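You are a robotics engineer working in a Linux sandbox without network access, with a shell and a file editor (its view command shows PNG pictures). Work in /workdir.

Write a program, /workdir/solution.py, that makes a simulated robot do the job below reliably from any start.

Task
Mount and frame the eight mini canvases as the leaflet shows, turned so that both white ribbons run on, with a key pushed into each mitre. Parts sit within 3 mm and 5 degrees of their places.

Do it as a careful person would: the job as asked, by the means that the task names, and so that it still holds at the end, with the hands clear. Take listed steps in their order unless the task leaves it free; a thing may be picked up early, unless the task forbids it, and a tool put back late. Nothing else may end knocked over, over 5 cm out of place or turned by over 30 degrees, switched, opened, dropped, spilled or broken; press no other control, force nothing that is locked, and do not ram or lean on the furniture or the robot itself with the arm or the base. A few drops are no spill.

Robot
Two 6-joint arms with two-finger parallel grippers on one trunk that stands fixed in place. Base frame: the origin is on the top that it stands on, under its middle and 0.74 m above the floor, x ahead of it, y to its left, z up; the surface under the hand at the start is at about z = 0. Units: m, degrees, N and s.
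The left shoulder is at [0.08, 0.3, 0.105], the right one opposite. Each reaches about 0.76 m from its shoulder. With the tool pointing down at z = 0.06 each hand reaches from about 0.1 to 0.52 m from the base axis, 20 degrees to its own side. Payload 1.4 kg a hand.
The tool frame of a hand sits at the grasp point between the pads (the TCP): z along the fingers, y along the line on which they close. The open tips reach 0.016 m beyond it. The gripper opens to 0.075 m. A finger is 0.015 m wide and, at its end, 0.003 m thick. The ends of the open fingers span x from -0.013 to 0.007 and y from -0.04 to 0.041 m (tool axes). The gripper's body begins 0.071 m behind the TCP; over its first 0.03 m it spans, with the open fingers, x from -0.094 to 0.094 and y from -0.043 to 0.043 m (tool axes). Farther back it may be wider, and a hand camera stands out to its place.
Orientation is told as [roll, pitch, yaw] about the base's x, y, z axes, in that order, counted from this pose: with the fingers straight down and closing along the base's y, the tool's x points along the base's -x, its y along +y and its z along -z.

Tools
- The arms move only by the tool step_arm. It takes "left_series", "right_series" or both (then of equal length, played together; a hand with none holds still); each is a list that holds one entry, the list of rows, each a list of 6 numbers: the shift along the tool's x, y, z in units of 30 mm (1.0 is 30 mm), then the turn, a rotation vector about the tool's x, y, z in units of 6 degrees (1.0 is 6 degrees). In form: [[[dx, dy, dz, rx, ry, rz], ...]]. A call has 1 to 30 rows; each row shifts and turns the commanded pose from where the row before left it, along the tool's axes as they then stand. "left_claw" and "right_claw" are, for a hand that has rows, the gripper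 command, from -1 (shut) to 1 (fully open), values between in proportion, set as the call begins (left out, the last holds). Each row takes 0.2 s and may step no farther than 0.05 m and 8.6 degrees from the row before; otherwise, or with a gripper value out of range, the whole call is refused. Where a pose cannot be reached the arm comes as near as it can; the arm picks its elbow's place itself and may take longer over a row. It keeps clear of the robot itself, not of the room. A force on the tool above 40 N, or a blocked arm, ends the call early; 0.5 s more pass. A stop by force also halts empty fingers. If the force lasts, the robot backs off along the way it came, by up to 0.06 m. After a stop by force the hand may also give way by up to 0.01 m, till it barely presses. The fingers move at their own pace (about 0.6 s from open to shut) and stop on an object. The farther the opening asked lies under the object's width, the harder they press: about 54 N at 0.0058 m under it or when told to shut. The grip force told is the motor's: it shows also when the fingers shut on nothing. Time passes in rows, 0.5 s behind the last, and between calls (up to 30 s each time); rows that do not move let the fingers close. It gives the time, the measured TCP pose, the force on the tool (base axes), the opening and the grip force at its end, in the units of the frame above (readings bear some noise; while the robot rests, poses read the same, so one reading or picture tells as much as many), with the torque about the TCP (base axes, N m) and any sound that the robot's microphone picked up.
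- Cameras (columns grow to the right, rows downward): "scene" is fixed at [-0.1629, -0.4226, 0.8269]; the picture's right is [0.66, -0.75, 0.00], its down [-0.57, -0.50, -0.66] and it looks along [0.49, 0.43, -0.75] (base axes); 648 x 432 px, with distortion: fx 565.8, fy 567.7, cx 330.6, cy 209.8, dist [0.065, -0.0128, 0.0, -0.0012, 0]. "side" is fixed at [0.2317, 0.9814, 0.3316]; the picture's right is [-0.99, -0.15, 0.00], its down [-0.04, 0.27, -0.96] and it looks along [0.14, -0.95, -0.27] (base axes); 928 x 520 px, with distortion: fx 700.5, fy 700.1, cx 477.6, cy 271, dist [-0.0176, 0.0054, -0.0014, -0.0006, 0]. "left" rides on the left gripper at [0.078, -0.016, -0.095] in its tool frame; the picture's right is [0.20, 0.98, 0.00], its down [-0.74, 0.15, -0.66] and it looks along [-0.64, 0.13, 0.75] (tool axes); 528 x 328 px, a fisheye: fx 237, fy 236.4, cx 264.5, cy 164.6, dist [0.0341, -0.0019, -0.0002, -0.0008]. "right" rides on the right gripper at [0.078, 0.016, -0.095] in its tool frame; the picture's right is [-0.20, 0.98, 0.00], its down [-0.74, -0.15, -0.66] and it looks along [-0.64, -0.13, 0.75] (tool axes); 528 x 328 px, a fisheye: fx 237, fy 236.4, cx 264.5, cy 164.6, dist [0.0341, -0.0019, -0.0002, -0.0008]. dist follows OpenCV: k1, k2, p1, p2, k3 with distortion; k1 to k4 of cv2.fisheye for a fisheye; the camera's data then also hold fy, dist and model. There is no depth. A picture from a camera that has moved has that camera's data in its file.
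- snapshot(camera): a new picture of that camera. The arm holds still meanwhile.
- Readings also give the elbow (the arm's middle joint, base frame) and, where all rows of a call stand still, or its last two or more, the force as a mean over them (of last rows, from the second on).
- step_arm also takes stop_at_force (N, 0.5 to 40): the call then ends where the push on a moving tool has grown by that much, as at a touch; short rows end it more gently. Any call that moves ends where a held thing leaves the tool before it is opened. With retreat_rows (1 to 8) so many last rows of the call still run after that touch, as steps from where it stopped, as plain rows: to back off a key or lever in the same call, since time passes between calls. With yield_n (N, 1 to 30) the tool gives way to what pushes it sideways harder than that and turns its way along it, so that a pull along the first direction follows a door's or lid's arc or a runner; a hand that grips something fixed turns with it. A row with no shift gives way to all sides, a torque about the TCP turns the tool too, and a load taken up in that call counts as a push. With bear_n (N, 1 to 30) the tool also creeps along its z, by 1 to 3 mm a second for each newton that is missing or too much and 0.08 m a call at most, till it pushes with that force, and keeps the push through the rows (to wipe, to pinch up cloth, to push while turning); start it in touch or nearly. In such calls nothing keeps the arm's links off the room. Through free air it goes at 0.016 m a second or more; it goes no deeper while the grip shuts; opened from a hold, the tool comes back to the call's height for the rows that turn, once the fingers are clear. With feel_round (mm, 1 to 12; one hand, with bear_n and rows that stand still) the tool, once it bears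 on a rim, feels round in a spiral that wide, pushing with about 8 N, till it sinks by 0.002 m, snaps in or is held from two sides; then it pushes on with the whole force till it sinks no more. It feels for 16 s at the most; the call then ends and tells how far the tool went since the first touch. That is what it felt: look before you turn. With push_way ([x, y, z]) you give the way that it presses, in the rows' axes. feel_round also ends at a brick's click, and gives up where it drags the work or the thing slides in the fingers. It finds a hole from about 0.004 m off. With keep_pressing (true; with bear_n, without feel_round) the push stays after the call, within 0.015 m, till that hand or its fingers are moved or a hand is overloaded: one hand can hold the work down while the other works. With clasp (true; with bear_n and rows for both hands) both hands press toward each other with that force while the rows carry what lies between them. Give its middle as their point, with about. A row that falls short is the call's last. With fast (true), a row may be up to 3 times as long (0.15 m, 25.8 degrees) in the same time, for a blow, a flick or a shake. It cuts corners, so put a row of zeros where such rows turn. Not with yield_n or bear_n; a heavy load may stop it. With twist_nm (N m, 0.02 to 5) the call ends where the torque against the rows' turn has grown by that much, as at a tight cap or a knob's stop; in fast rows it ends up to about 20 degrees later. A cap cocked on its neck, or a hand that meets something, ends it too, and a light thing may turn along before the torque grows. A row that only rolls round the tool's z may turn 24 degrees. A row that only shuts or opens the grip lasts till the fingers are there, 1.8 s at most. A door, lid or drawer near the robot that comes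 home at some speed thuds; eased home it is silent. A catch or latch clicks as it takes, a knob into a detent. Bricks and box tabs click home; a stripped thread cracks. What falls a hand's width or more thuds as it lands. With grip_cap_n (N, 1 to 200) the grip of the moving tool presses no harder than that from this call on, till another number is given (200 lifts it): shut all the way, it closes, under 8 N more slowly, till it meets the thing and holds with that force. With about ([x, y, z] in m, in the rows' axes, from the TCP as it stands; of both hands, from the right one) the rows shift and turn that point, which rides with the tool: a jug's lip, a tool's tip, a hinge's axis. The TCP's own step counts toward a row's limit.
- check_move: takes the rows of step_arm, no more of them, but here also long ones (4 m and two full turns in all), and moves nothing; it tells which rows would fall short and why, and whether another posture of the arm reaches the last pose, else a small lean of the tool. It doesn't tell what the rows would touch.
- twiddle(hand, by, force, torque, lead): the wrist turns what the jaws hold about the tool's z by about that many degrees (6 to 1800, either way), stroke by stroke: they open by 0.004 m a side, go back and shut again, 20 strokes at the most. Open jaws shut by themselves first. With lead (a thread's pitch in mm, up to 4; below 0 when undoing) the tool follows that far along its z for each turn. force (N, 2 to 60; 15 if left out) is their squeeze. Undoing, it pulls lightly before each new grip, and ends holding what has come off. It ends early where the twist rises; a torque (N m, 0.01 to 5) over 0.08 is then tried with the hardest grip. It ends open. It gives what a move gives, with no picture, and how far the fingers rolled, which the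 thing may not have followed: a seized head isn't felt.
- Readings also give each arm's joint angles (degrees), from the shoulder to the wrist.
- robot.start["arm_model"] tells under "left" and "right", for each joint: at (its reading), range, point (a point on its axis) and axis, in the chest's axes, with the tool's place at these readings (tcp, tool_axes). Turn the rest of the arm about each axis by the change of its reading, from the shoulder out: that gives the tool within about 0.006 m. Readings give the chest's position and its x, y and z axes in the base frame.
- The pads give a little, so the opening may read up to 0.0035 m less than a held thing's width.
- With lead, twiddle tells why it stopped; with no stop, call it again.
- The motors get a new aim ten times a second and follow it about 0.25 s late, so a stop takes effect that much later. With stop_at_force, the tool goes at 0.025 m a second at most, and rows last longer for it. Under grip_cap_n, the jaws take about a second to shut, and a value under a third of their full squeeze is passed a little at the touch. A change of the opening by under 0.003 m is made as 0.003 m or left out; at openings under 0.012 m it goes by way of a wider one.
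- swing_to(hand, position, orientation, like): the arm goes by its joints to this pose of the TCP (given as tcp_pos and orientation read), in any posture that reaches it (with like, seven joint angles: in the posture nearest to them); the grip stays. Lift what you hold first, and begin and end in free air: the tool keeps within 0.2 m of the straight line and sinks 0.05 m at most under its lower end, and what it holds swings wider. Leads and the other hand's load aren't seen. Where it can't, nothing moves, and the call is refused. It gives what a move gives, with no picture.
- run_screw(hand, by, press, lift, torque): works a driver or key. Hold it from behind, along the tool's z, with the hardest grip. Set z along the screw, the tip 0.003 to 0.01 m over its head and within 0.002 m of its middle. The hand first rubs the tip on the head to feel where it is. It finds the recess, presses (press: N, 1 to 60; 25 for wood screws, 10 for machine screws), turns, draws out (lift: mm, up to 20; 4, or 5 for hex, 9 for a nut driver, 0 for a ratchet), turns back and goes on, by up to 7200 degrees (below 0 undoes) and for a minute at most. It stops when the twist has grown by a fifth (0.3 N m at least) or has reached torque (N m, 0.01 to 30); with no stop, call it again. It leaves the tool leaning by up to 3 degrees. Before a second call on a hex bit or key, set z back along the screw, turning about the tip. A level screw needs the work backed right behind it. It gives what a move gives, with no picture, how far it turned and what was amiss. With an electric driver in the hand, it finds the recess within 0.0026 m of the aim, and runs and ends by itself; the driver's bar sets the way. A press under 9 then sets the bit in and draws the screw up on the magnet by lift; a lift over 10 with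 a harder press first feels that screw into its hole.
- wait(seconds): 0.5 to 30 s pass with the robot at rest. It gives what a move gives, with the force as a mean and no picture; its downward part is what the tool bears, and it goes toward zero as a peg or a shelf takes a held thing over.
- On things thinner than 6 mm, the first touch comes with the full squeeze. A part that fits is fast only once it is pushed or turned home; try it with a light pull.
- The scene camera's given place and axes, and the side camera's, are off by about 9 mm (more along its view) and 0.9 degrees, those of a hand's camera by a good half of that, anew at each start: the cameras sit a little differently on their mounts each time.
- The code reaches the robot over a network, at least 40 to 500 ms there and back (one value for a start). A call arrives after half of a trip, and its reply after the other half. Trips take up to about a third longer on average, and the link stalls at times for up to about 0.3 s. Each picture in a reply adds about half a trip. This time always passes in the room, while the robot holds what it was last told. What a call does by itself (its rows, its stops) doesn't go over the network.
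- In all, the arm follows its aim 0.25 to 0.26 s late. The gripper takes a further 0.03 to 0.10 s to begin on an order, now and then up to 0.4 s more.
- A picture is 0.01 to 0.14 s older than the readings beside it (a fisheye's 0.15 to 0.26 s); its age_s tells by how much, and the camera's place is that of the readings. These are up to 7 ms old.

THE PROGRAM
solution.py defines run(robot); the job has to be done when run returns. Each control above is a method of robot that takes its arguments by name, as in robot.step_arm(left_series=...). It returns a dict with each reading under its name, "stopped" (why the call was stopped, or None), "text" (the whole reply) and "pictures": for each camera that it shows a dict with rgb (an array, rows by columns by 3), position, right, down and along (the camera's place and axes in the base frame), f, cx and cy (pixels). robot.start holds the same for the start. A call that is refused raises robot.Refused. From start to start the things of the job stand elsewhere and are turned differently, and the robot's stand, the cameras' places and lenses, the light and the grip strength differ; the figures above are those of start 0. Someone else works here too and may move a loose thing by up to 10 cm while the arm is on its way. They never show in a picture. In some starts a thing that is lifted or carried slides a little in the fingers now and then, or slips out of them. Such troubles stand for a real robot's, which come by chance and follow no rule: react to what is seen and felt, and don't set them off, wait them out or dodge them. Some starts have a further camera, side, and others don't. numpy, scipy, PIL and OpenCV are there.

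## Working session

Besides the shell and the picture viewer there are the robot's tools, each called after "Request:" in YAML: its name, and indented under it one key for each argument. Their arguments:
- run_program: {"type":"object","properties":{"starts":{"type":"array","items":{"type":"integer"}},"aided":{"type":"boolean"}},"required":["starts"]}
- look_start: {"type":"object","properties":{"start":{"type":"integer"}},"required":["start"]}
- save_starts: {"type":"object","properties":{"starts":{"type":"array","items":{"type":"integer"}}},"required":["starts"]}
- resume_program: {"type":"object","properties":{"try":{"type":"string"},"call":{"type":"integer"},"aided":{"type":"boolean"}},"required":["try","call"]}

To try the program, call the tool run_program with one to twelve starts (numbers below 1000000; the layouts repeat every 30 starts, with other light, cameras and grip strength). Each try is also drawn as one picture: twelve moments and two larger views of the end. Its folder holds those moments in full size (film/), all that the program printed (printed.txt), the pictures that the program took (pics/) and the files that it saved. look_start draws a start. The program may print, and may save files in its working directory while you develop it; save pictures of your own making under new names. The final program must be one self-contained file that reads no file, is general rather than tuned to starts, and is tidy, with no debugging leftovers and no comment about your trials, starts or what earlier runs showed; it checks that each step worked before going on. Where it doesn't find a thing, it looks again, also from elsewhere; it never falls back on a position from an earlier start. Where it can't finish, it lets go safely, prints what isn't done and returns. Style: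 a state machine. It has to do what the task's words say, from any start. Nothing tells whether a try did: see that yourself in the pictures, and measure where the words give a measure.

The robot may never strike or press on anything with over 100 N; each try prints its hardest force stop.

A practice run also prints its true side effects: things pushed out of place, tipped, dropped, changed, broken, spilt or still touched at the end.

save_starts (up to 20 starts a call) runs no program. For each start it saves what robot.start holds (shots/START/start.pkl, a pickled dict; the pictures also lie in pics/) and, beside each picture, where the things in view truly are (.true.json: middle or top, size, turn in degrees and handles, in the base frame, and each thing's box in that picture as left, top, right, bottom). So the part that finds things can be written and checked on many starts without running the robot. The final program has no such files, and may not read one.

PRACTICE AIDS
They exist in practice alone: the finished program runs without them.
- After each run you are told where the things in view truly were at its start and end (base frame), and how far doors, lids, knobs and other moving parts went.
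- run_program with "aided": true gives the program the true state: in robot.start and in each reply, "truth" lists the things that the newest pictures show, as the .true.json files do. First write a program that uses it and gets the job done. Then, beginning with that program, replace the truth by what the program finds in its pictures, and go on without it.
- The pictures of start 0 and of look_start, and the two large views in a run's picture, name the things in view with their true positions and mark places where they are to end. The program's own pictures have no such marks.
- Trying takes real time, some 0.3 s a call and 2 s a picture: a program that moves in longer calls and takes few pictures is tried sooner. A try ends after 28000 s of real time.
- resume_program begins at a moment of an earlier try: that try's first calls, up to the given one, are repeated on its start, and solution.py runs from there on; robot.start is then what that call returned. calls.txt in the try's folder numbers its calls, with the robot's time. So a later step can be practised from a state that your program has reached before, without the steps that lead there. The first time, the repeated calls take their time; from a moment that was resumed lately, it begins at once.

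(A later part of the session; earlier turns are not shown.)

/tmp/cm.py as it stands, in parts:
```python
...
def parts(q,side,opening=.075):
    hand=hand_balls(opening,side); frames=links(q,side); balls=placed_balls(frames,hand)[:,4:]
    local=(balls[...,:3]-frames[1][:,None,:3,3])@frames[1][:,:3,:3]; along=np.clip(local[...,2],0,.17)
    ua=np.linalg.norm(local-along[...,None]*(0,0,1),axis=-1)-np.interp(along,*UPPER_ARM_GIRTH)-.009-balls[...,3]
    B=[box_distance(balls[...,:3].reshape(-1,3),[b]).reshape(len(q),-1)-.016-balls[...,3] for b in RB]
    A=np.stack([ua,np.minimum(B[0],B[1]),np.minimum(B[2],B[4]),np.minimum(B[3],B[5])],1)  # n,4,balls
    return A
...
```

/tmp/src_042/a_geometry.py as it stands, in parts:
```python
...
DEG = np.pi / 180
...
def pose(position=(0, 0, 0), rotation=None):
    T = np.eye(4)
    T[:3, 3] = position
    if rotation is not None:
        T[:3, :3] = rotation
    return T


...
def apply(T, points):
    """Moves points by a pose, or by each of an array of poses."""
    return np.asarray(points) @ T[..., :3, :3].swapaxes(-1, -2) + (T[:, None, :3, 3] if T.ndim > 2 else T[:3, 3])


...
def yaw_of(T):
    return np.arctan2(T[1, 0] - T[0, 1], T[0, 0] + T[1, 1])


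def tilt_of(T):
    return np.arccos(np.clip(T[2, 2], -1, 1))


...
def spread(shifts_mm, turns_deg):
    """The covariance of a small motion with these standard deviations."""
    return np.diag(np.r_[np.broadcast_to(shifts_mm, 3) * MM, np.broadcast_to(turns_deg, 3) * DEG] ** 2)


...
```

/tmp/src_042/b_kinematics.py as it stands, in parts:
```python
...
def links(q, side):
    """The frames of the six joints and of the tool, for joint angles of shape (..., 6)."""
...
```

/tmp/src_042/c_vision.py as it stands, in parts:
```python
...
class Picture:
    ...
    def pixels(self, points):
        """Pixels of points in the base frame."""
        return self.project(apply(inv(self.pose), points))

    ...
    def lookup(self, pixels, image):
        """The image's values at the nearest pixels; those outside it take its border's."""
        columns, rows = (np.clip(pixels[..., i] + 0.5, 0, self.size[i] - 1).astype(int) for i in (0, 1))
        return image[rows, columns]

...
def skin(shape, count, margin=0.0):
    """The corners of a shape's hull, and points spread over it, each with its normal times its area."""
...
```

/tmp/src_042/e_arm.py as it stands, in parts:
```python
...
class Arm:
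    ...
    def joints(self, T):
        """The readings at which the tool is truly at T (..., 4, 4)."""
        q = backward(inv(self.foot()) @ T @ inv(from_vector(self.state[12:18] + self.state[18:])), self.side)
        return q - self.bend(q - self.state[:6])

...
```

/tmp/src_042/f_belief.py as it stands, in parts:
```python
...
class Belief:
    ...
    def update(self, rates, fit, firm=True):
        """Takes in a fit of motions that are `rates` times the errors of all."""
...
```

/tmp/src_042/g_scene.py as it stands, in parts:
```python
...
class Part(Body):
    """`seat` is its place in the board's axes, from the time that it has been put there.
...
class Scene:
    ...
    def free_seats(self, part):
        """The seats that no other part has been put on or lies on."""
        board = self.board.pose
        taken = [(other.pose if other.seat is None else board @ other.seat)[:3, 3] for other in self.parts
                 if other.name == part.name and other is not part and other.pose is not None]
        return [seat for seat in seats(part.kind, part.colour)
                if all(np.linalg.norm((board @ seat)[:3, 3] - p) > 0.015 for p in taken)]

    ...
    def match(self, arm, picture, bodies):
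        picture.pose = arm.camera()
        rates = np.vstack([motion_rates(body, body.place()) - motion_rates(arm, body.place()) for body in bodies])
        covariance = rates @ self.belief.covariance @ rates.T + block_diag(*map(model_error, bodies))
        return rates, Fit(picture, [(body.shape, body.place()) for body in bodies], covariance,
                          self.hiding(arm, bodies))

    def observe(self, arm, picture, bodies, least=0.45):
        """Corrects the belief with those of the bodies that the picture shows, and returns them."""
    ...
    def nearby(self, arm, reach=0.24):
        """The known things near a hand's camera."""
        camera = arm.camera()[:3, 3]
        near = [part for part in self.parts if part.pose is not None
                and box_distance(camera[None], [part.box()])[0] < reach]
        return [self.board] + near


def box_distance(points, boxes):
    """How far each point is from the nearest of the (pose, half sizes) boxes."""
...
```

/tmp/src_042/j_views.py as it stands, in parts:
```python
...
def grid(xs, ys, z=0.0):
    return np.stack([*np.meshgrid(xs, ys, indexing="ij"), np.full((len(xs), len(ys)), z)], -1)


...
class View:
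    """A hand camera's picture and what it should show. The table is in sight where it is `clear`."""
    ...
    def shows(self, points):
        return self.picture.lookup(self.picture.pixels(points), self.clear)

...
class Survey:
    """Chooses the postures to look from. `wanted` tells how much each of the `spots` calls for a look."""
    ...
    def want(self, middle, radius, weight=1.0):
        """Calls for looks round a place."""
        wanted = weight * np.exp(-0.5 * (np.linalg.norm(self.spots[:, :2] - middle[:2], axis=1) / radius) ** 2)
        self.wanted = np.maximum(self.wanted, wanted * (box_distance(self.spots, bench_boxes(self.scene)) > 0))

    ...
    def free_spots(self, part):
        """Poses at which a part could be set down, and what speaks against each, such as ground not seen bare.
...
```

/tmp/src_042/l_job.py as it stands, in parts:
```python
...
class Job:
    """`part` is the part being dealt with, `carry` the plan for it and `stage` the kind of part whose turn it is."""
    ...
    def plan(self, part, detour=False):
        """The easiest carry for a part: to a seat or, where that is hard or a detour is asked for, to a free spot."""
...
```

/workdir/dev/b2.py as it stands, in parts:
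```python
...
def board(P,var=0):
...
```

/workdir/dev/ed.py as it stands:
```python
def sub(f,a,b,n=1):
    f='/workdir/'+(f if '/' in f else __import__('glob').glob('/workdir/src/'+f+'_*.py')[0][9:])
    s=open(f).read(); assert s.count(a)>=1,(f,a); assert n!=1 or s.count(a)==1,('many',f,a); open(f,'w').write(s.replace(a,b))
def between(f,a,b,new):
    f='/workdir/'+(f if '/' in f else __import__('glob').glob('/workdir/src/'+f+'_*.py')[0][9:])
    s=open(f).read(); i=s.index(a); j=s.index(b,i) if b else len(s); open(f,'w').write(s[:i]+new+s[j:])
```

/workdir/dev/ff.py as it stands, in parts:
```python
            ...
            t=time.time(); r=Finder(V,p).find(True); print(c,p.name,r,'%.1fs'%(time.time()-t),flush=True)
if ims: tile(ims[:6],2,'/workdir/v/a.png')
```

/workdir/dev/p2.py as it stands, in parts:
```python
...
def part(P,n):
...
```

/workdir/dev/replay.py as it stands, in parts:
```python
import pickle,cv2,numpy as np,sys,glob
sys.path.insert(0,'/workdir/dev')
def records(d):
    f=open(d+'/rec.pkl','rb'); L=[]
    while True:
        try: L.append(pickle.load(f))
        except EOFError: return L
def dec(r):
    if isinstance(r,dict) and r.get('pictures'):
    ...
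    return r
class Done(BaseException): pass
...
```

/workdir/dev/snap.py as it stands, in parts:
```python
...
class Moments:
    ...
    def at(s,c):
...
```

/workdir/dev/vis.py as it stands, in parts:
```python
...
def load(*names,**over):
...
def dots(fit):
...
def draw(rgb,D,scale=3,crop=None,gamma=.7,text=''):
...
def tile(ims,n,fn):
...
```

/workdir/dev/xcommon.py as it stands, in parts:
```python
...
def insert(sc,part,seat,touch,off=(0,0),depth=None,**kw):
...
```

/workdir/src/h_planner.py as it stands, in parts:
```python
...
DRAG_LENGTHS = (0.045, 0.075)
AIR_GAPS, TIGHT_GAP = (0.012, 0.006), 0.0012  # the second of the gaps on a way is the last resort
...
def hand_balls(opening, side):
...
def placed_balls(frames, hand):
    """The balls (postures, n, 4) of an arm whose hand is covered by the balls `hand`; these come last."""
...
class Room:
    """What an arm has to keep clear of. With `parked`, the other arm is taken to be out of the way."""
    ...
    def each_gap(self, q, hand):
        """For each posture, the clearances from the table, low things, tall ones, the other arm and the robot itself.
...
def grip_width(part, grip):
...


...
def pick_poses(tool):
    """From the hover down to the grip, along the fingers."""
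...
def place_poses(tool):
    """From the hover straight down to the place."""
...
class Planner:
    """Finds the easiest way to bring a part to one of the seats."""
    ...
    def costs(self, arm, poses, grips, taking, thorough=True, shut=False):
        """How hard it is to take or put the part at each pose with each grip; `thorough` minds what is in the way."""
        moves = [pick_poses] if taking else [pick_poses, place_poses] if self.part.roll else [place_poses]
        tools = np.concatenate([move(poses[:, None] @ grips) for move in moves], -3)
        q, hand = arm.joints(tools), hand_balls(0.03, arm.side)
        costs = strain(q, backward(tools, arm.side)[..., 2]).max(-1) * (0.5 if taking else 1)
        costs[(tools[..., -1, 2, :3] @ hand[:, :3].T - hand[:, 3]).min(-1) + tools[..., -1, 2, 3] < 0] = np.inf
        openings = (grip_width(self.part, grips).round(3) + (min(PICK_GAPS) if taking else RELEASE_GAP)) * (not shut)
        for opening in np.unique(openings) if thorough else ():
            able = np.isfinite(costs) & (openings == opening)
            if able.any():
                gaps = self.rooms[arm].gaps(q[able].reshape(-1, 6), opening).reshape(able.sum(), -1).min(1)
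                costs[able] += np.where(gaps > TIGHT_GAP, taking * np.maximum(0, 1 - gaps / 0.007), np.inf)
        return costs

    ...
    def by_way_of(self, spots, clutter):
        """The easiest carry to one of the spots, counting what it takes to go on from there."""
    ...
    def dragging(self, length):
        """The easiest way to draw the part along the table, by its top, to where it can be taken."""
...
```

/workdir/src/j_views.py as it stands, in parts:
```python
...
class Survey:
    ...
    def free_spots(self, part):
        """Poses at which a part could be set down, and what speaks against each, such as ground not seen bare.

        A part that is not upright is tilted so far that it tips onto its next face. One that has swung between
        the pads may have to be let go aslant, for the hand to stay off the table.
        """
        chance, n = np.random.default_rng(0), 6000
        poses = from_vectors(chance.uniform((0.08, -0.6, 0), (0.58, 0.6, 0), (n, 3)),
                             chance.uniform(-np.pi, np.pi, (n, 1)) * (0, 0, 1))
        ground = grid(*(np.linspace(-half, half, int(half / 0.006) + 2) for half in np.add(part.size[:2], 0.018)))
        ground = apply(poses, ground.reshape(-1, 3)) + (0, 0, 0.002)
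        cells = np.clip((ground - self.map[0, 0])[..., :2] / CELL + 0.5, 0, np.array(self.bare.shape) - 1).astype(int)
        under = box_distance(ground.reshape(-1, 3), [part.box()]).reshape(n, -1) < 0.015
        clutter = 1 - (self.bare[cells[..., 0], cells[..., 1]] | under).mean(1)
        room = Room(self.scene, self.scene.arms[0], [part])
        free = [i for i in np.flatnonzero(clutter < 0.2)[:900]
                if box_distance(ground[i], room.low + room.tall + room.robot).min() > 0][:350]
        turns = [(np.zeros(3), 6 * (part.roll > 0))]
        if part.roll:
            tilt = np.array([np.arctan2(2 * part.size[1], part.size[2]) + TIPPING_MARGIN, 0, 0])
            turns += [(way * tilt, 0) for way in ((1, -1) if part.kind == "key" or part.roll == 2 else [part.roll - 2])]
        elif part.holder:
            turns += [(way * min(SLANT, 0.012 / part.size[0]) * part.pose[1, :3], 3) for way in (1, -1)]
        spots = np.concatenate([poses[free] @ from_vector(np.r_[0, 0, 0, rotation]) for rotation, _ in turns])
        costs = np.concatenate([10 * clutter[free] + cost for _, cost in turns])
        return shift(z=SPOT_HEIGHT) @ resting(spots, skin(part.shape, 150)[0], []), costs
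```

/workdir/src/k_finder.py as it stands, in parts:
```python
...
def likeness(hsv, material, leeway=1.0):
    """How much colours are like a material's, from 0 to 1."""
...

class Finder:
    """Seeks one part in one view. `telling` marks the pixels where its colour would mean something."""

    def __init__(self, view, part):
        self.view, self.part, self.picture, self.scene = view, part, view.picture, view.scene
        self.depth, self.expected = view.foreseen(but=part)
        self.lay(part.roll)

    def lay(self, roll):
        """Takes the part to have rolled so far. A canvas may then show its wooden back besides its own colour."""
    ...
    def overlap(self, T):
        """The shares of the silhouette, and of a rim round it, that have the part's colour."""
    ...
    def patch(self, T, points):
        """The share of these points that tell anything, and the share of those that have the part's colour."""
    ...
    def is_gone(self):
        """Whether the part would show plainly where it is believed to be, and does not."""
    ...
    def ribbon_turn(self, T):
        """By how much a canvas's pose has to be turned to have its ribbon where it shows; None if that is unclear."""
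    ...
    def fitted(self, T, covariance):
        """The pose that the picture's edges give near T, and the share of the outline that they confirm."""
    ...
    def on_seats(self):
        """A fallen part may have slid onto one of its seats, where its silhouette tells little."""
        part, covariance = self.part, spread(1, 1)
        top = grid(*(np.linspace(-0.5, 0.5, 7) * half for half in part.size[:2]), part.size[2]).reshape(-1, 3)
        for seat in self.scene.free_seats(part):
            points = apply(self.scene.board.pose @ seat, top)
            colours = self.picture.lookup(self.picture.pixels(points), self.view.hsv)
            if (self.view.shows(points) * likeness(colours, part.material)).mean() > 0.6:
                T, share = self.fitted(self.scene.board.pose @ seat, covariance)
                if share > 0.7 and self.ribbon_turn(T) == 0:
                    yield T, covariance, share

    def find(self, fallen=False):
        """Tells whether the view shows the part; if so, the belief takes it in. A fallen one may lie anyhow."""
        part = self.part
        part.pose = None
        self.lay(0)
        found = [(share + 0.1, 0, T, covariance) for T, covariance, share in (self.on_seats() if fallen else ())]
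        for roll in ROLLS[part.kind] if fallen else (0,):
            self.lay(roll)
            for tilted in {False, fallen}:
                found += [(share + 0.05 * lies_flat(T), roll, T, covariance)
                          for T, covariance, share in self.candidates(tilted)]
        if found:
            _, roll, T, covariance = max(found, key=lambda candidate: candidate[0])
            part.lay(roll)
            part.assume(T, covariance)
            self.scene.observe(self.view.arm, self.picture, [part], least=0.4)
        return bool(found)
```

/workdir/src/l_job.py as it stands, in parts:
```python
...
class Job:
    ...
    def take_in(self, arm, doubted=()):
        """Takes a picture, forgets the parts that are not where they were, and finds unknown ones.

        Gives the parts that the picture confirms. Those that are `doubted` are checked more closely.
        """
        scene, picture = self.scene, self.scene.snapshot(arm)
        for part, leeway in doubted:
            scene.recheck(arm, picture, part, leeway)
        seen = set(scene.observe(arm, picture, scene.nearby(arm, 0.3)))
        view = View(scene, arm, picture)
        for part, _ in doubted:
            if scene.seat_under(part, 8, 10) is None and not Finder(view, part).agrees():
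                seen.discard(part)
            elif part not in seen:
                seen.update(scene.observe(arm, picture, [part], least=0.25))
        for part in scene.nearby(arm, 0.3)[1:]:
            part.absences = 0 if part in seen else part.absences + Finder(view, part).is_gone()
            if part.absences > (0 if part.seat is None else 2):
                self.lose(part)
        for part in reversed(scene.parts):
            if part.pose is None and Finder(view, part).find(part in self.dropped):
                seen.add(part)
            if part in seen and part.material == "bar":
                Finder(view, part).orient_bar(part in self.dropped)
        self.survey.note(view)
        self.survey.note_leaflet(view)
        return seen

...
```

```bash
cd /workdir/dev; export OMP_NUM_THREADS=1 OPENBLAS_NUM_THREADS=1; python - <<'E'
from ed import *
sub('k','''class Finder:
    """Seeks''','''def top_likeness(view, part, T):
    """The share of a part's top that is in sight at this pose, and the share that is seen to have its colour."""
    points = apply(T, grid(*(np.linspace(-0.5, 0.5, 7) * half for half in part.size[:2]), part.size[2]).reshape(-1, 3))
    shown, colours = view.shows(points), view.picture.lookup(view.picture.pixels(points), view.hsv)
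    return shown.mean(), (shown * likeness(colours, part.material)).mean()


def is_empty_slot(view, part):
    """A slot has its key's outline, so only the colour tells whether the key is in it."""
    shown, like = top_likeness(view, part, part.pose)
    return part.kind == "key" and part.seat is not None and shown == 1 and like < 0.55


class Finder:
    """Seeks''')
between('k','''        part, covariance = self.part, spread(1, 1)
''','''    def find(self''','''        part, covariance = self.part, spread(1, 1)
        for seat in self.scene.free_seats(part):
            if top_likeness(self.view, part, self.scene.board.pose @ seat)[1] > (0.75 if part.kind == "key" else 0.6):
                T, share = self.fitted(self.scene.board.pose @ seat, covariance)
                if share > 0.7 and self.ribbon_turn(T) == 0:
                    yield T, covariance, share

''')
sub('l','''            part.absences = 0 if part in seen else part.absences + Finder(view, part).is_gone()
''','''            empty = is_empty_slot(view, part)
            if empty:
                seen.discard(part)
            part.absences = 0 if part in seen else part.absences + (empty or Finder(view, part).is_gone())
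''')
E
grep -nE "set_down|!!" ../runs/042_start296/out.txt | sed -n 1,40p | cut -c1-260; python calls.py 042_start296 200 225 | cut -c1-330; cat ../src/e_arm.py | sed -n 60,206p
```

```text
105:[205 392s] bring -> set_down green canvas (0.097 -0.143 0.041 y-53 t0) left cost 0.83 pitch 19 STAGE (0.095 -0.142 0.003 y-53 t0) sb0 
106:[207 395s] !! set_down Interrupted the arm fell short or lost its load
108:[212 403s] bring -> set_down green canvas (0.096 -0.141 0.043 y-53 t0) left cost 0.84 pitch 19 STAGE (0.095 -0.142 0.003 y-53 t0) sb1 
109:[214 406s] !! set_down Interrupted the arm fell short or lost its load
111:[219 414s] bring -> set_down green canvas (0.096 -0.143 0.045 y-53 t0) left cost 0.90 pitch 19 STAGE (0.095 -0.142 0.003 y-53 t0) sb2 
112:[221 417s] !! set_down Interrupted the arm fell short or lost its load
114:[226 426s] bring -> set_down green canvas (0.095 -0.140 0.043 y-53 t0) left cost 0.98 pitch 19 STAGE (0.095 -0.142 0.003 y-53 t0) sb3 
115:[228 429s] !! set_down Interrupted the arm fell short or lost its load
117:[233 436s] bring -> set_down green canvas (0.095 -0.139 0.042 y-53 t0) left cost 0.85 pitch 19 STAGE (0.095 -0.142 0.003 y-53 t0) sb4 
118:[235 439s] !! set_down Interrupted the arm fell short or lost its load
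120:[240 447s] bring -> set_down green canvas (0.095 -0.141 0.041 y-53 t0) left cost 0.84 pitch 19 STAGE (0.095 -0.142 0.003 y-53 t0) sb5 
121:[242 450s] !! set_down Interrupted the arm fell short or lost its load
123:[247 460s] bring -> set_down green canvas (0.135 -0.113 0.045 y2 t0) left cost 1.23 pitch 19 STAGE (0.136 -0.112 0.003 y2 t0) sb6 
126:[251 467s] set_down -> choose  
143:[287 531s] bring -> set_down blue canvas (0.162 -0.038 0.043 y157 t0) left cost 0.83 pitch 0 STAGE (0.158 -0.040 0.003 y157 t0) sb0 
144:[291 537s] set_down -> choose  
254:[524 886s] bring -> set_down key (0.170 -0.094 0.043 y90 t0) right cost 0.82 pitch 11 STAGE (0.171 -0.095 0.003 y90 t0) sb0 
255:[528 892s] set_down -> choose  
201 step_arm left (3, [8.4, 2.2, 12.6]) 380.5 [0.5291, 0.2272, 0.0204] [9.7, 39.4, 0.0, 75.2, 46.0, 96.2, 14.4] [-1.1, -0.7, 0.1] 0.0492 
202 step_arm left (8, [-26.2, 1.4, -65.6]) 382.8 [0.5283, 0.2269, 0.0691] [9.7, 38.1, 0.0, 66.2, 56.5, 96.2, 14.4] [0.3, 0.8, -2.6] 0.0492 
204 step_arm left (22, [246.5, -564.4, -29.5]) 391.7 [0.0885, -0.1433, 0.0684] [87.1, 31.2, 0.0, 77.2, 54.2, 99.8, 30.1] [1.1, 1.2, 0.4] 0.0492 
206 step_arm left (8, [17.8, -2.1, 41.4]) 393.8 [0.0865, -0.1432, 0.0389] [87.4, 32.1, 0.0, 82.6, 48.0, 99.9, 30.7] [-0.4, 0.7, 1.9] 0.0492 
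207 swing_to left  394.7 [0.0875, -0.1436, 0.0389] [87.4, 32.1, 0.0, 82.6, 47.9, 100.0, 30.6] [-0.1, -0.6, -0.2] 0.0492 
208 swing_to left  395.6 [0.0877, -0.1436, 0.0389] [87.3, 32.1, 0.0, 82.6, 47.9, 100.0, 30.6] [0.8, -0.2, 0.5] 0.0492 
209 swing_to right  396.6 [0.2789, -0.3008, 0.2644] [-0.5, -29.9, 0.0, 99.5, 70.1, 89.4, -0.6] [0.5, -1.0, 1.8] 0.0561 
210 step_arm left (7, [-22.0, 1.2, -54.9]) 398.7 [0.0902, -0.1429, 0.0791] [86.9, 30.9, 0.0, 75.3, 56.4, 99.9, 30.4] [-0.4, 0.8, -2.9] 0.0492 
211 step_arm left (3, [11.6, -0.9, 27.7]) 402.6 [0.088, -0.1418, 0.0716] [87.3, 30.9, 0.0, 77.0, 54.8, 100.1, 30.4] [0.2, -1.6, 0.8] 0.0492 
213 step_arm left (8, [21.4, -4.1, 49.4]) 404.7 [0.0865, -0.1428, 0.0396] [87.5, 32.0, 0.0, 82.5, 48.1, 100.0, 30.4] [0.1, 0.7, 1.7] 0.0492 
214 swing_to left  405.6 [0.0869, -0.1435, 0.0402] [87.4, 32.0, 0.0, 82.5, 48.0, 100.0, 30.5] [-0.3, 0.0, 0.1] 0.0492 
215 swing_to left  406.5 [0.0874, -0.1435, 0.0402] [87.3, 32.0, 0.0, 82.5, 48.0, 100.0, 30.5] [1.3, 0.6, -0.1] 0.0492 
216 swing_to right  407.4 [0.279, -0.3008, 0.2638] [-0.5, -29.9, 0.0, 99.6, 70.1, 89.4, -0.6] [0.4, 0.2, -0.3] 0.0561 
217 step_arm left (7, [-22.1, 1.5, -54.9]) 409.6 [0.0902, -0.1419, 0.0785] [87.0, 30.7, 0.0, 75.7, 56.1, 99.9, 30.3] [-0.3, -0.8, -2.4] 0.0492 
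218 step_arm left (3, [16.7, -2.6, 36.6]) 413.9 [0.0874, -0.1435, 0.0733] [87.4, 31.0, 0.0, 76.5, 55.0, 100.0, 30.3] [0.3, -0.1, 2.6] 0.0492 
220 step_arm left (9, [17.3, -2.2, 42.6]) 416.2 [0.0862, -0.1424, 0.0392] [87.5, 31.7, 0.0, 83.1, 47.6, 100.0, 30.5] [0.5, 0.3, 0.9] 0.0492 
221 swing_to left  417.1 [0.087, -0.1431, 0.0396] [87.4, 31.7, 0.0, 83.2, 47.4, 100.0, 30.5] [-0.5, -1.8, 0.6] 0.0492 
222 swing_to left  418.0 [0.0875, -0.1431, 0.0396] [87.4, 31.7, 0.0, 83.1, 47.4, 100.0, 30.5] [-0.4, 0.8, 0.1] 0.0492 
223 swing_to right  419.0 [0.279, -0.3008, 0.264] [-0.6, -29.9, 0.0, 99.5, 70.1, 89.4, -0.6] [-0.6, 0.2, 0.6] 0.0561 
224 step_arm left (7, [-22.4, 1.3, -54.7]) 421.1 [0.0897, -0.1422, 0.0794] [87.0, 30.8, 0.0, 75.4, 56.4, 99.9, 30.3] [0.1, -0.4, -2.2] 0.0492 
225 step_arm left (3, [14.9, -2.1, 34.1]) 425.6 [0.0879, -0.1409, 0.0711] [87.3, 30.8, 0.0, 77.2, 54.9, 100.0, 30.4] [-0.7, -1.4, 2.4] 0.0492 

    def has_dropped(self):
        return self.load is not None and self.opening < 0.004

    # Calibration

    def correct(self, change):
        self.state += change

    def foot(self):
        return pose(shoulder(self.side)) @ from_vector(self.state[6:12]) @ pose(-shoulder(self.side))

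    def bend(self, q):
        return self.state[:6] + self.slack + FLEX * weight_torques(q, self.side)

    def tool(self, q=None):
        """The true tool pose at these readings (the present ones if none are given)."""
        q = self.q if q is None else q
        return self.foot() @ forward(q + self.bend(q), self.side) @ from_vector(self.state[12:18] + self.state[18:])

    def joints(self, T):
        """The readings at which the tool is truly at T (..., 4, 4)."""
        q = backward(inv(self.foot()) @ T @ inv(from_vector(self.state[12:18] + self.state[18:])), self.side)
        return q - self.bend(q - self.state[:6])

    def camera(self, q=None):
        return self.tool(q) @ self.mount

    def sensitivity(self):
        """How the tool moves, in its own axes, with each number of the calibration."""
        T = self.tool()
        to_tool = block_diag(T[:3, :3].T, T[:3, :3].T)
        return np.hstack([to_tool @ jacobian(self.q + self.state[:6], self.side),
                          carry_over(inv(T) @ pose(shoulder(self.side))), np.eye(6), np.eye(6)])

    # Driving

    def friction(self, q):
        """How far each joint trails its command."""
        band = np.tile(np.array([0.42, 0.35, 1.15, 1.3, 1.05, 0.88]) * DEG, np.shape(q)[:-1] + (1,))
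        band[..., 1] += 0.14 * DEG * abs(weight_torques(q, self.side)[..., 1])
        return band

    def send(self, commands, opening=None, **options):
        """Plays joint commands, one a row; steps that are too long take several rows."""
        rows, before = [], self.q
        for start, end in itertools.pairwise([self.command, *commands]):
            step = to_vector(inv(forward(start, self.side)) @ forward(end, self.side))
            n = int(max(np.linalg.norm(step[:3]) / ROW_SHIFT, np.linalg.norm(step[3:]) / ROW_TURN)) + 1
            for a, b in itertools.pairwise(np.linspace(start, end, n + 1)):
                step = to_vector(inv(forward(a, self.side)) @ forward(b, self.side))
                rows.append(np.r_[step[:3] / 0.03, step[3:] / (6 * DEG)].tolist())
        if opening is not None:
            options[self.name + "_claw"] = float(min(2 * opening / FULL_OPENING - 1, 1))
        for first in range(0, len(rows), 30):
            try:
                reply = self.robot.step_arm(**{self.name + "_series": [rows[first:first + 30]]}, **options)
            except self.robot.Refused as refusal:
                self.resume()
                raise Interrupted(str(refusal)) from refusal
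            self.read(reply)
            if reply["stopped"] or "out of reach" in reply["text"] or self.has_dropped():
                self.moved(before)
                self.resume()
                raise Interrupted(reply["stopped"] or "the arm fell short or lost its load")
        self.command = commands[-1]
        self.moved(before)

    def moved(self, before):
        travel, drift = self.q - before, slice(self.block.stop - 6, self.block.stop)
        slack, self.slack = self.slack, np.clip(self.slack - travel, -BACKLASH, BACKLASH)
        kept = 0.97 * np.exp(-np.linalg.norm(travel) / (40 * DEG))
        self.state[18:] *= kept
        self.belief.fade(drift, kept, DRIFT)
        play = self.sensitivity()[:, :6] * np.minimum(0.4 * abs(travel) + 0.2 * abs(self.slack - slack), 0.4 * BACKLASH)
        self.belief.covariance[drift, drift] += play @ play.T

    def follow(self, waypoints, pace=1.0, opening=None, free=True):
        """Goes through joint waypoints, each joint's command leading by its friction, and eases to a stop."""
        path = np.array([self.q, *waypoints])
        if np.isnan(path).any():
            raise NoWay
        tools = forward(path, self.side)
        shifts = np.linalg.norm(np.diff(tools[:, :3, 3], axis=0), axis=1) / 0.036
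        turns = abs(np.diff(path, axis=0) / (np.array([6, 5, 6, 6, 6, 7.4]) * DEG)).max(1)
        rows = np.r_[0, np.cumsum(np.maximum(shifts, turns) / pace + 1e-6)]
        times = np.linspace(0, 1, int(np.ceil(rows[-1] * 1.15)) + 2)[1:]
        ramp = min(0.5, 2.0 / len(times))
        progress = np.where(times < 1 - ramp, times, 1 - ramp / 2 - (1 - times) ** 2 / (2 * ramp)) / (1 - ramp / 2)
        path = np.stack([np.interp(progress * rows[-1], rows, joint) for joint in path.T], 1)
        lead, slack, leads = np.zeros(6), self.slack, []
        for step in np.diff(np.vstack([self.q, path]), axis=0):
            lead = np.clip(lead + step / (0.2 * DEG), -1, 1)
            slack = np.clip(slack - step, -BACKLASH, BACKLASH)
            leads.append(lead)
        band = self.friction(path)
        commands = path + leads * band * np.where(np.array(leads) > 0, *self.trailing)
        commands = np.clip(commands, JOINT_LOW + 0.3 * DEG, JOINT_HIGH - 0.3 * DEG)
        self.send([*commands, commands[-1]], opening)
        self.slack = slack
        if free and np.linalg.norm((forward(self.q, self.side) - tools[-1])[:3, 3]) > ARRIVAL:
            self.resume()
            raise Interrupted("something is in the way")
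        if free:
            for way, sign in enumerate((1, -1)):
                trailed = np.clip(sign * (self.command - self.q) / band[-1], 0.3, 1.8)
                self.trailing[way] += 0.25 * (lead * sign == 1) * (trailed - self.trailing[way])

    def nudge(self, change):
        """Moves joints by a fraction of their friction, with a short push; it learns how hard that has to be."""
        before, band, signs = self.q, self.friction(self.q), np.sign(change)
        push = signs * (band * np.where(change > 0, *self.breakaway) + abs(change) / NUDGE_YIELD)
        self.send([before, before + push, before + push, before])
        missing = signs * (change - (self.q - before)) / NUDGE_YIELD / band
        for way, sign in enumerate((1, -1)):
            self.breakaway[way] += (signs == sign) * np.clip(0.5 * missing, -0.08, 0.12)
        self.breakaway = np.clip(self.breakaway, 0.6, 1.7)

    def line(self, T, start=None):
        """Joint waypoints along the straight way to the true tool pose T."""
        start = self.tool() if start is None else start
        step = to_vector(inv(start) @ T)
        n = int(np.linalg.norm(step[:3]) / 0.008 + np.linalg.norm(step[3:]) / (5 * DEG)) + 1
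        return self.joints(np.array([start @ from_vector(step * (i + 1) / n) for i in range(n)]))

    def glide(self, T, pace=0.5, opening=None, free=True):
        self.follow(self.line(T), pace, opening, free)

    def set_fingers(self, opening):
        """Moves the fingers while the joints rest without strain."""
        self.send([self.q] * 3, opening)

    def shut(self, force):
        """Shuts the fingers and waits till they press, also where the part turns between them meanwhile."""
        for _ in range(4):
            with contextlib.suppress(Interrupted):
                self.send([self.q] * 3, 0, grip_cap_n=force)
            if self.squeeze > 6:
                break

    def resume(self):
        """Sets the motors' command, which is not told and which rows only add to, to where the arm is."""
        T, self.command = forward(self.q, self.side), self.q
        angles = Rotation.from_matrix((T @ DOWN)[:3, :3]).as_euler("xyz", degrees=True)
        with contextlib.suppress(self.robot.Refused):
            self.read(self.robot.swing_to(hand=self.name, position=T[:3, 3].tolist(), orientation=angles.tolist()))
            self.moved(self.command)
```

```bash
cd /workdir/dev; export OMP_NUM_THREADS=1 OPENBLAS_NUM_THREADS=1; cat > /tmp/f2.py <<'E'
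import sys; sys.path.insert(0,'/workdir/dev')
from snap import *
from vis import *
g=load(); globals().update(g); np.set_printoptions(precision=4,suppress=True,linewidth=200)
M=Moments(g,'042_start296')
print(M.L[206][2]['text'][:400])
sc,arm,pic,part,st=M.at(205); room=Room(sc,arm,[part],parked=True)
q=np.radians(np.delete(M.L[206][2]['left_joint angles'],2))[None]
hand=hand_balls(0.055,arm.side)
print(q/DEG, room.each_gap(q,hand))
fr=links(q,arm.side); B=placed_balls(fr,hand)[0]
d=np.array([box_distance(B[:,:3],[b])-B[:,3] for b in room.robot]); 
for k in range(len(d)): i=d[k].argmin(); print(k,i,B[i],d[k,i])
sv=Survey(sc); sv.bare[:]=sv.map[...,1]<sc.board.pose[1,3]+.33
c=Planner(sc,part,sc.free_seats(part)).by_way_of(*sv.free_spots(part)); print(c.cost,c.goal[:3,3])
qq=arm.joints(place_poses(c.goal@c.grip)); print(room.each_gap(qq,hand))
E
python /tmp/f2.py; python - <<'E'
from ed import *
sub('h','np.where(gaps > TIGHT_GAP, taking * np.maximum(0, 1 - gaps / 0.007), np.inf)','np.where(gaps > TIGHT_GAP, np.maximum(0, 1 - gaps / 0.007), np.inf)')
sub('j','chance, n = np.random.default_rng(0), 6000','chance, n = np.random.default_rng(part.setbacks), 6000')
E
python /tmp/f2.py | tail -4
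```

```text
time_s: 393.8
left_tcp_pos: [0.0865, -0.1432, 0.0389]
left_orientation: [-0.7, -19.9, -55.1]
left_ft_force: [-0.4, 0.7, 1.9]
left_moment: [0.05, 0.09, -0.04]
left_grip_width: 0.0492
left_gripper_force: 53.5
left_joint angles: [87.4, 32.1, 0.0, 82.6, 48.0, 99.9, 30.7]
left_elbow: [0.0671, 0.14, 0.329]
left hand out of reach, approached as far as the arm can: row 5 (row 5: the arm would meet the rob
[[87.4 32.1 82.6 48.  99.9 30.7]] [[0.0808 0.0187 0.3946 0.0049 0.002 ]]
0 19 [ 0.0092 -0.0598  0.1058  0.022 ] 0.021906908831451605
1 19 [ 0.0092 -0.0598  0.1058  0.022 ] 0.03625569367543477
2 0 [0.0624 0.2482 0.1558 0.05  ] -0.01803692611901781
3 0 [0.0624 0.2482 0.1558 0.05  ] 0.05682731528292824
4 68 [ 0.0859 -0.2128  0.1278  0.0103] 0.043962430784532526
5 50 [ 0.0722 -0.1775  0.0581  0.0033] 0.025616667007097
0.8146982871413037 [ 0.1437 -0.0053  0.003 ]
[[0.2714 0.052  0.3641 0.1377 0.017 ]
 [0.1034 0.0408 0.3545 0.1463 0.014 ]
 [0.0314 0.0384 0.3509 0.1501 0.0125]]
0.8146982871413037 [ 0.1437 -0.0053  0.003 ]
[[0.2714 0.052  0.3641 0.1377 0.017 ]
 [0.1034 0.0408 0.3545 0.1463 0.014 ]
 [0.0314 0.0384 0.3509 0.1501 0.0125]]
```

```bash
cd /workdir/dev; export OMP_NUM_THREADS=1 OPENBLAS_NUM_THREADS=1; cat > /tmp/f3.py <<'E'
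import sys,time; sys.path.insert(0,'/workdir/dev')
from snap import *
from vis import *
g=load(); globals().update(g); np.set_printoptions(precision=4,suppress=True,linewidth=200)
M=Moments(g,'042_start294')
for c in (460,462):
    sc,arm,pic,part,st=M.at(c); sc.observe(arm,pic,sc.nearby(arm,.3)); view=View(sc,arm,pic)
    print(c,Finder(view,part).find(True),part.roll,part.pose[:3,3],np.degrees([yaw_of(part.pose),tilt_of(part.pose)]))
    j=Job(M.R); j.scene=sc; j.survey=sv=Survey(sc); sv.bare[:]=sv.map[...,1]<sc.board.pose[1,3]+.33
    part.setbacks=1; t=time.time(); ca=j.plan(part); print(ca.cost,time.time()-t, ca.arm and ca.arm.name, ca.goal is not None and ca.goal[:3,3], ca.grip)
    room=Room(sc,sc.arms[0],[part],parked=True)
    print('dist to tall',box_distance(apply(part.pose,skin(part.shape,150)[1]),room.tall).min())
    if ca.arm: print(room.each_gap(ca.arm.joints(pick_poses(part.pose@ca.grip)),hand_balls(round(grip_width(part,ca.grip)+.008,3),1)))
    for L in DRAG_LENGTHS:
        d=Planner(sc,part,[]).dragging(L); print(L,d.cost,d.goal is not None and d.goal[:3,3])
E
python /tmp/f3.py; ls ../runs/*/snaps.pkl | wc -l;  ls ../runs/*/snaps.pkl | tr '\n' ' '
```

```text
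460 True 1 [ 0.5406  0.3779 -0.    ] [-61.6542   0.0069]
10.838753724362531 6.203962802886963 left [ 0.1963 -0.0713  0.011 ] [[-0.     -1.      0.     -0.    ]
 [-0.8829  0.      0.4695 -0.006 ]
 [-0.4695  0.     -0.8829  0.0212]
 [ 0.      0.      0.      1.    ]]
dist to tall 4.824467037773533e-06
[[0.2776 0.0943 0.0423 0.4928 0.0279]
 [0.0921 0.0295 0.0144 0.4942 0.028 ]
 [0.0126 0.0185 0.0024 0.4949 0.028 ]]
0.045 0.3676899243834286 [ 0.4956  0.3779 -0.    ]
0.075 0.28958394141486005 [ 0.4656  0.3779 -0.    ]
462 True 1 [0.5409 0.3787 0.0001] [119.1099   0.0135]
10.760143757498968 4.867507457733154 left [ 0.2589 -0.0771  0.011 ] [[-0.0896  0.9816 -0.1685  0.0033]
 [ 0.8829 -0.     -0.4695  0.006 ]
 [-0.4608 -0.1908 -0.8667  0.0235]
 [ 0.      0.      0.      1.    ]]
dist to tall -0.0007853472817680174
[[0.2678 0.0953 0.0481 0.4966 0.0272]
 [0.0858 0.0332 0.018  0.4978 0.0274]
 [0.0078 0.0214 0.0051 0.4983 0.0275]]
0.045 0.41386867298159447 [0.4959 0.3787 0.0001]
0.075 0.23352537927941255 [0.4659 0.3787 0.0001]
38
../runs/016_start0/snaps.pkl ../runs/016_start13/snaps.pkl ../runs/016_start18/snaps.pkl ../runs/016_start29/snaps.pkl ../runs/016_start5/snaps.pkl ../runs/016_start9/snaps.pkl ../runs/018_start9/snaps.pkl ../runs/019_start61/snaps.pkl ../runs/019_start62/snaps.pkl ../runs/019_start63/snaps.pkl ../runs/019_start65/snaps.pkl ../runs/019_start67/snaps.pkl ../runs/019_start75/snaps.pkl ../runs/019_start76/snaps.pkl ../runs/019_start78/snaps.pkl ../runs/019_start84/snaps.pkl ../runs/019_start87/snaps.pkl ../runs/019_start89/snaps.pkl ../runs/020_start65/snaps.pkl ../runs/020_start73/snaps.pkl ../runs/020_start78/snaps.pkl ../runs/020_start84/snaps.pkl ../runs/022_start103/snaps.pkl ../runs/022_start108/snaps.pkl ../runs/022_start114/snaps.pkl ../runs/022_start71/snaps.pkl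 ../runs/022_start79/snaps.pkl ../runs/025_start152/snaps.pkl ../runs/025_start157/snaps.pkl ../runs/025_start168/snaps.pkl ../runs/028_start185/snaps.pkl ../runs/033_start243/snaps.pkl ../runs/034_start243/snaps.pkl ../runs/035_start274/snaps.pkl ../runs/035_start277/snaps.pkl ../runs/036_start277/snaps.pkl ../runs/042_start294/snaps.pkl ../runs/042_start296/snaps.pkl 
```

```bash
cd /workdir/dev; export OMP_NUM_THREADS=1 OPENBLAS_NUM_THREADS=1; cat > /tmp/f4.py <<'E'
import sys,time; sys.path.insert(0,'/workdir/dev')
from snap import *
from vis import *
g=load(); globals().update(g); np.set_printoptions(precision=3,suppress=True,linewidth=200)
n=0;ne=0
for tag in sys.argv[1:]:
    try: M=Moments(g,tag)
    except Exception as e: print(tag,e); continue
    for k,(c,st) in enumerate(M.S.items()):
        if 'take_in' not in st['stack'] or any(h for _,_,h in st['parts']) or any(T is None for T,_,_ in st['parts']): continue
        sc,arm,pic,part,st=M.at(c); sc.observe(arm,pic,sc.nearby(arm,.3)); view=View(sc,arm,pic)
        for p in sc.nearby(arm,.3)[1:]:
            if p.kind=='key' and p.seat is not None:
                ne+=1
                if is_empty_slot(view,p): print('EMPTY',tag,c,p.pose[:3,3],top_likeness(view,p,p.pose),flush=True)
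        if k%2: continue
        q=Part(sc.belief,'key'); sc.parts.append(q); n+=1
        sc.free_seats=lambda p:[]
        if Finder(view,q).find(True):
            F=Finder(view,q); pts=skin(q.shape,3000,.005)[1]
            ends=[round(F.patch(q.pose,pts[pts[:,0]*s>.75*q.size[0]])[0],2) for s in (1,-1)]
            print('FOUND',tag,c,q.pose[:3,3],q.roll,ends,'nearest key',round(min(np.linalg.norm((p.pose-q.pose)[:3,3]) for p in sc.parts[12:16]),3),flush=True)
    print(tag,'done',n,ne,flush=True)
E
nohup python /tmp/f4.py 042_start294 042_start296 035_start274 035_start277 033_start243 028_start185 025_start152 025_start157 025_start168 022_start103 022_start108 022_start114 022_start71 022_start79 020_start65 020_start73 020_start84 > /tmp/f4.out 2>&1 &
cat > /tmp/extra294.py <<'E'
def prepare(j):
    j.dropped.update(p for p in j.scene.parts if p.kind=='key'); j.part.setbacks=1; j.stage='key'
    j.survey.want(j.scene.board.pose[:3,3],0.35,0.02); j.survey.want(np.array([.49,.38,0]),0.08)
E
python resume.py 042_start294 460 search /tmp/extra294.py; sed -n 455,465p ../runs/042_start294/calls.txt | cut -c1-150
```

```text
/workdir/runs/042_start294 ['take_in', 'search'] 332473
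455 810.9 s swing_to
456 811.8 s swing_to
457 812.7 s swing_to
458 815.2 s step_arm
459 818.9 s step_arm
460 819.1 s snapshot
461 823.0 s step_arm
462 823.2 s snapshot
463 830.5 s swing_to
464 834.2 s step_arm
465 834.5 s snapshot
```

Request:
resume_program:
  try: "042_start294"
  call: 460

```text
start 294: the program ran to its end; ended at 984 s after 95 calls; force stops 0; side effects: none; picture: runs/043_start294/film.png
truly, at the start (base frame, m): long frame bar middle [0.472, 0.193, 0.01], turned -89.0 degrees; long frame bar middle [0.517, 0.175, 0.01], turned 90.0 degrees; short frame bar middle [0.316, 0.384, 0.01], turned 4.0 degrees; short frame bar middle [0.325, -0.064, 0.01], turned 177.0 degrees; bow-tie key middle [0.484, 0.393, 0.009], turned -165.0 degrees; bow-tie key middle [0.047, 0.126, 0.009], turned 102.0 degrees; bow-tie key middle [0.518, 0.44, 0.009], turned -64.0 degrees; bow-tie key middle [0.478, -0.033, 0.009], turned -51.0 degrees; purple mini canvas middle [0.298, -0.149, 0.008], turned 101.0 degrees; blue mini canvas middle [0.457, 0.461, 0.008], turned 153.0 degrees; teal mini canvas middle [0.476, -0.189, 0.008], turned 151.0 degrees; green mini canvas middle [0.144, 0.419, 0.008], turned -5.0 degrees; pink mini canvas middle [0.689, 0.476, 0.008], turned -151.0 degrees; red mini canvas middle [0.48, -0.095, 0.008], turned 157.0 degrees; orange mini canvas middle [0.367, 0.471, 0.008], turned -26.0 degrees; yellow mini canvas middle [0.171, -0.102, 0.008], turned -45.0 degrees
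truly, at the end (base frame, m): long frame bar middle [0.237, 0.175, 0.024], turned 90.0 degrees; long frame bar middle [0.402, 0.175, 0.024], turned -90.0 degrees; short frame bar middle [0.32, 0.323, 0.024], turned 0.0 degrees; short frame bar middle [0.32, 0.027, 0.024], turned -180.0 degrees; bow-tie key middle [0.24, 0.319, 0.033], turned 45.0 degrees; bow-tie key middle [0.241, 0.03, 0.033], turned 135.0 degrees; bow-tie key middle [0.399, 0.03, 0.033], turned -135.0 degrees; bow-tie key middle [0.399, 0.32, 0.033], turned 135.0 degrees; purple mini canvas middle [0.353, 0.273, 0.03], turned -90.0 degrees; blue mini canvas middle [0.352, 0.207, 0.03], turned -90.0 degrees; teal mini canvas middle [0.352, 0.143, 0.03], turned -90.0 degrees; green mini canvas middle [0.353, 0.077, 0.03], turned -90.0 degrees; pink mini canvas middle [0.288, 0.272, 0.03], turned -90.0 degrees; red mini canvas middle [0.288, 0.208, 0.03], turned -90.0 degrees; orange mini canvas middle [0.288, 0.143, 0.03], turned -90.0 degrees; yellow mini canvas middle [0.287, 0.078, 0.03], turned -90.0 degrees
All canvases, bars and keys are in place.
```

```bash
cd /workdir; cat /tmp/f4.out; grep -vE "^\[.*(aim|ease_in|press|   push)" runs/043_start294/out.txt | cut -c1-200 | head -50
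```

```text
FOUND 042_start294 509 [0.533 0.378 0.004] 1 [np.float64(0.29), np.float64(1.0)] nearest key 0.147
EMPTY 042_start294 511 [0.406 0.306 0.024] (np.float64(1.0), np.float32(0.311826))
042_start294 done 32 17
042_start296 done 57 40
035_start274 done 62 40
FOUND 035_start277 431 [0.352 0.048 0.006] 1 [np.float64(1.0), np.float64(1.0)] nearest key 0.206
FOUND 035_start277 446 [0.37  0.067 0.019] 1 [np.float64(1.0), np.float64(1.0)] nearest key 0.205
FOUND 035_start277 507 [ 0.646 -0.659 -0.   ] 0 [np.float64(0.71), np.float64(0.83)] nearest key 0.054
035_start277 done 80 58
033_start243 done 95 58
028_start185 done 108 58
025_start152 done 114 58
025_start157 done 124 67
025_start168 done 145 91
FOUND 022_start103 310 [0.389 0.323 0.032] 1 [np.float64(1.0), np.float64(1.0)] nearest key 0.146
022_start103 done 187 91
022_start108 done 230 140
022_start114 done 264 144
022_start71 done 284 165
022_start79 done 318 177
020_start65 done 344 177
020_start73 done 372 188
020_start84 done 389 188
[2 822s]    found key (0.540 0.378 0.001 y-62 t1) fallen roll 1
[2 822s] search -> search missing  
[2 822s] choose -> approach key (0.540 0.378 0.001 y-62 t1) left cost 10.75 pitch 28 STAGE (0.196 -0.071 0.011 y91 t64) sb1 roll1 
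[5 832s] approach -> descend [  3.65   0.34 -50.37   0.86  -0.00   0.70] 
[9 837s] descend -> grip [ 0.33  0.86  0.02 -0.05 -0.13 -0.47] 
[10 838s] grip -> lift 0.0229 
[12 840s] lift -> bring  
[15 851s] bring -> set_down key (0.197 -0.071 0.059 y91 t64) left cost 10.10 pitch 29 STAGE (0.196 -0.071 0.011 y91 t64) sb1 roll1 
[20 860s] set_down -> choose  
[20 860s] choose -> approach key (0.184 -0.071 0.000 y93 t0) left cost 0.06 pitch 0 seat (0.247 0.306 0.028 y45 t0) sb1 
[23 868s] approach -> descend [  1.00  -1.43 -49.06   0.20  -0.45  -0.38] 
[25 871s] descend -> grip [-0.89  0.12 -0.49 -0.08 -0.01 -0.58] 
[26 873s] grip -> lift 0.0229 
[28 875s] lift -> bring  
[54 909s] release -> choose [-0.54  0.18  0.02 -0.34  0.12 -0.05] m1 n0 [ 0.9  0.  -1.5] 
[54 909s] choose -> approach key (0.482 -0.048 0.000 y-52 t0) right cost 1.13 pitch 20 STAGE (0.118 0.061 0.003 y10 t0) sb0 
[58 919s] approach -> descend [  1.52  -3.28 -49.02   0.58   0.18   0.71] 
[60 922s] descend -> grip [ 0.23 -0.48  1.18 -0.10  0.17 -0.15] 
[61 924s] grip -> lift 0.0227 
[63 926s] lift -> bring  
[65 931s] bring -> set_down key (0.134 0.076 0.043 y8 t0) right cost 0.95 pitch 20 STAGE (0.134 0.077 0.003 y8 t0) sb0 
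[69 938s]    mitres short bar -11
[69 938s] set_down -> choose  
[69 938s] choose -> approach key (0.135 0.078 0.000 y9 t0) left cost 0.14 pitch 10 seat (0.406 0.305 0.028 y135 t0) sb0 
[73 948s] approach -> descend [  0.04  -0.42 -49.91   0.17  -0.25  -0.73] 
[75 951s] descend -> grip [ 0.73 -0.34 -0.68  0.22 -0.08 -0.39] 
[76 953s] grip -> lift 0.0227 
[78 955s] lift -> bring  
[92 976s] release -> choose [ 0.44  0.34  0.36  0.16 -0.06  0.05] m0 n0 [ 0.5  0.3 -2.1] 
[92 976s] choose -> inspect  
[94 980s] inspect -> None pu1.0/0.4 bl0.6/0.3 te0.5/0.2 gr0.5/0.2 pi0.4/0.6 re0.7/0.2 or0.6/0.5 ye0.4/0.1 lo0.2/0.8 lo0.2/0.1 sh0.4/0.1 sh0.3/0.3 ke1.1/0.5 ke0.6/0.6 ke0.8/0.4 ke0.4/0.6 
```

```bash
cd /workdir/dev; export OMP_NUM_THREADS=1 OPENBLAS_NUM_THREADS=1; cat > /tmp/f5.py <<'E'
import sys,time; sys.path.insert(0,'/workdir/dev')
from snap import *
from vis import *
g=load(); globals().update(g); ims=[]
for tag,c in (('035_start277',431),('035_start277',446),('022_start103',310)):
    M=Moments(g,tag); sc,arm,pic,part,st=M.at(c); sc.observe(arm,pic,sc.nearby(arm,.3)); view=View(sc,arm,pic)
    q=Part(sc.belief,'key'); sc.parts.append(q); sc.free_seats=lambda p:[]
    Finder(view,q).find(True); _,fit=sc.match(arm,pic,[q]); F=Finder(view,q); print(tag,c,fit.shares,F.overlap(q.pose),np.degrees(tilt_of(q.pose)))
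    u=pic.pixels(q.pose[None,:3,3])[0]
    ims.append(draw(pic.rgb,dots(fit),3,(u[0]-90,u[1]-70,u[0]+90,u[1]+70),text=f'{tag} {c}'))
tile(ims,3,'/workdir/v/a.png')
E
python /tmp/f5.py
```

```text
035_start277 431 [0.7254902] (np.float64(0.6485919151662236), np.float64(0.1640805265947009)) 32.117408920599175
035_start277 446 [0.59259259] (np.float64(0.5633298068318682), np.float64(0.14274153720997662)) 40.08205027062427
022_start103 310 [0.67741935] (np.float64(0.5181736013434911), np.float64(0.20204208519203437)) 20.710512390744324
```

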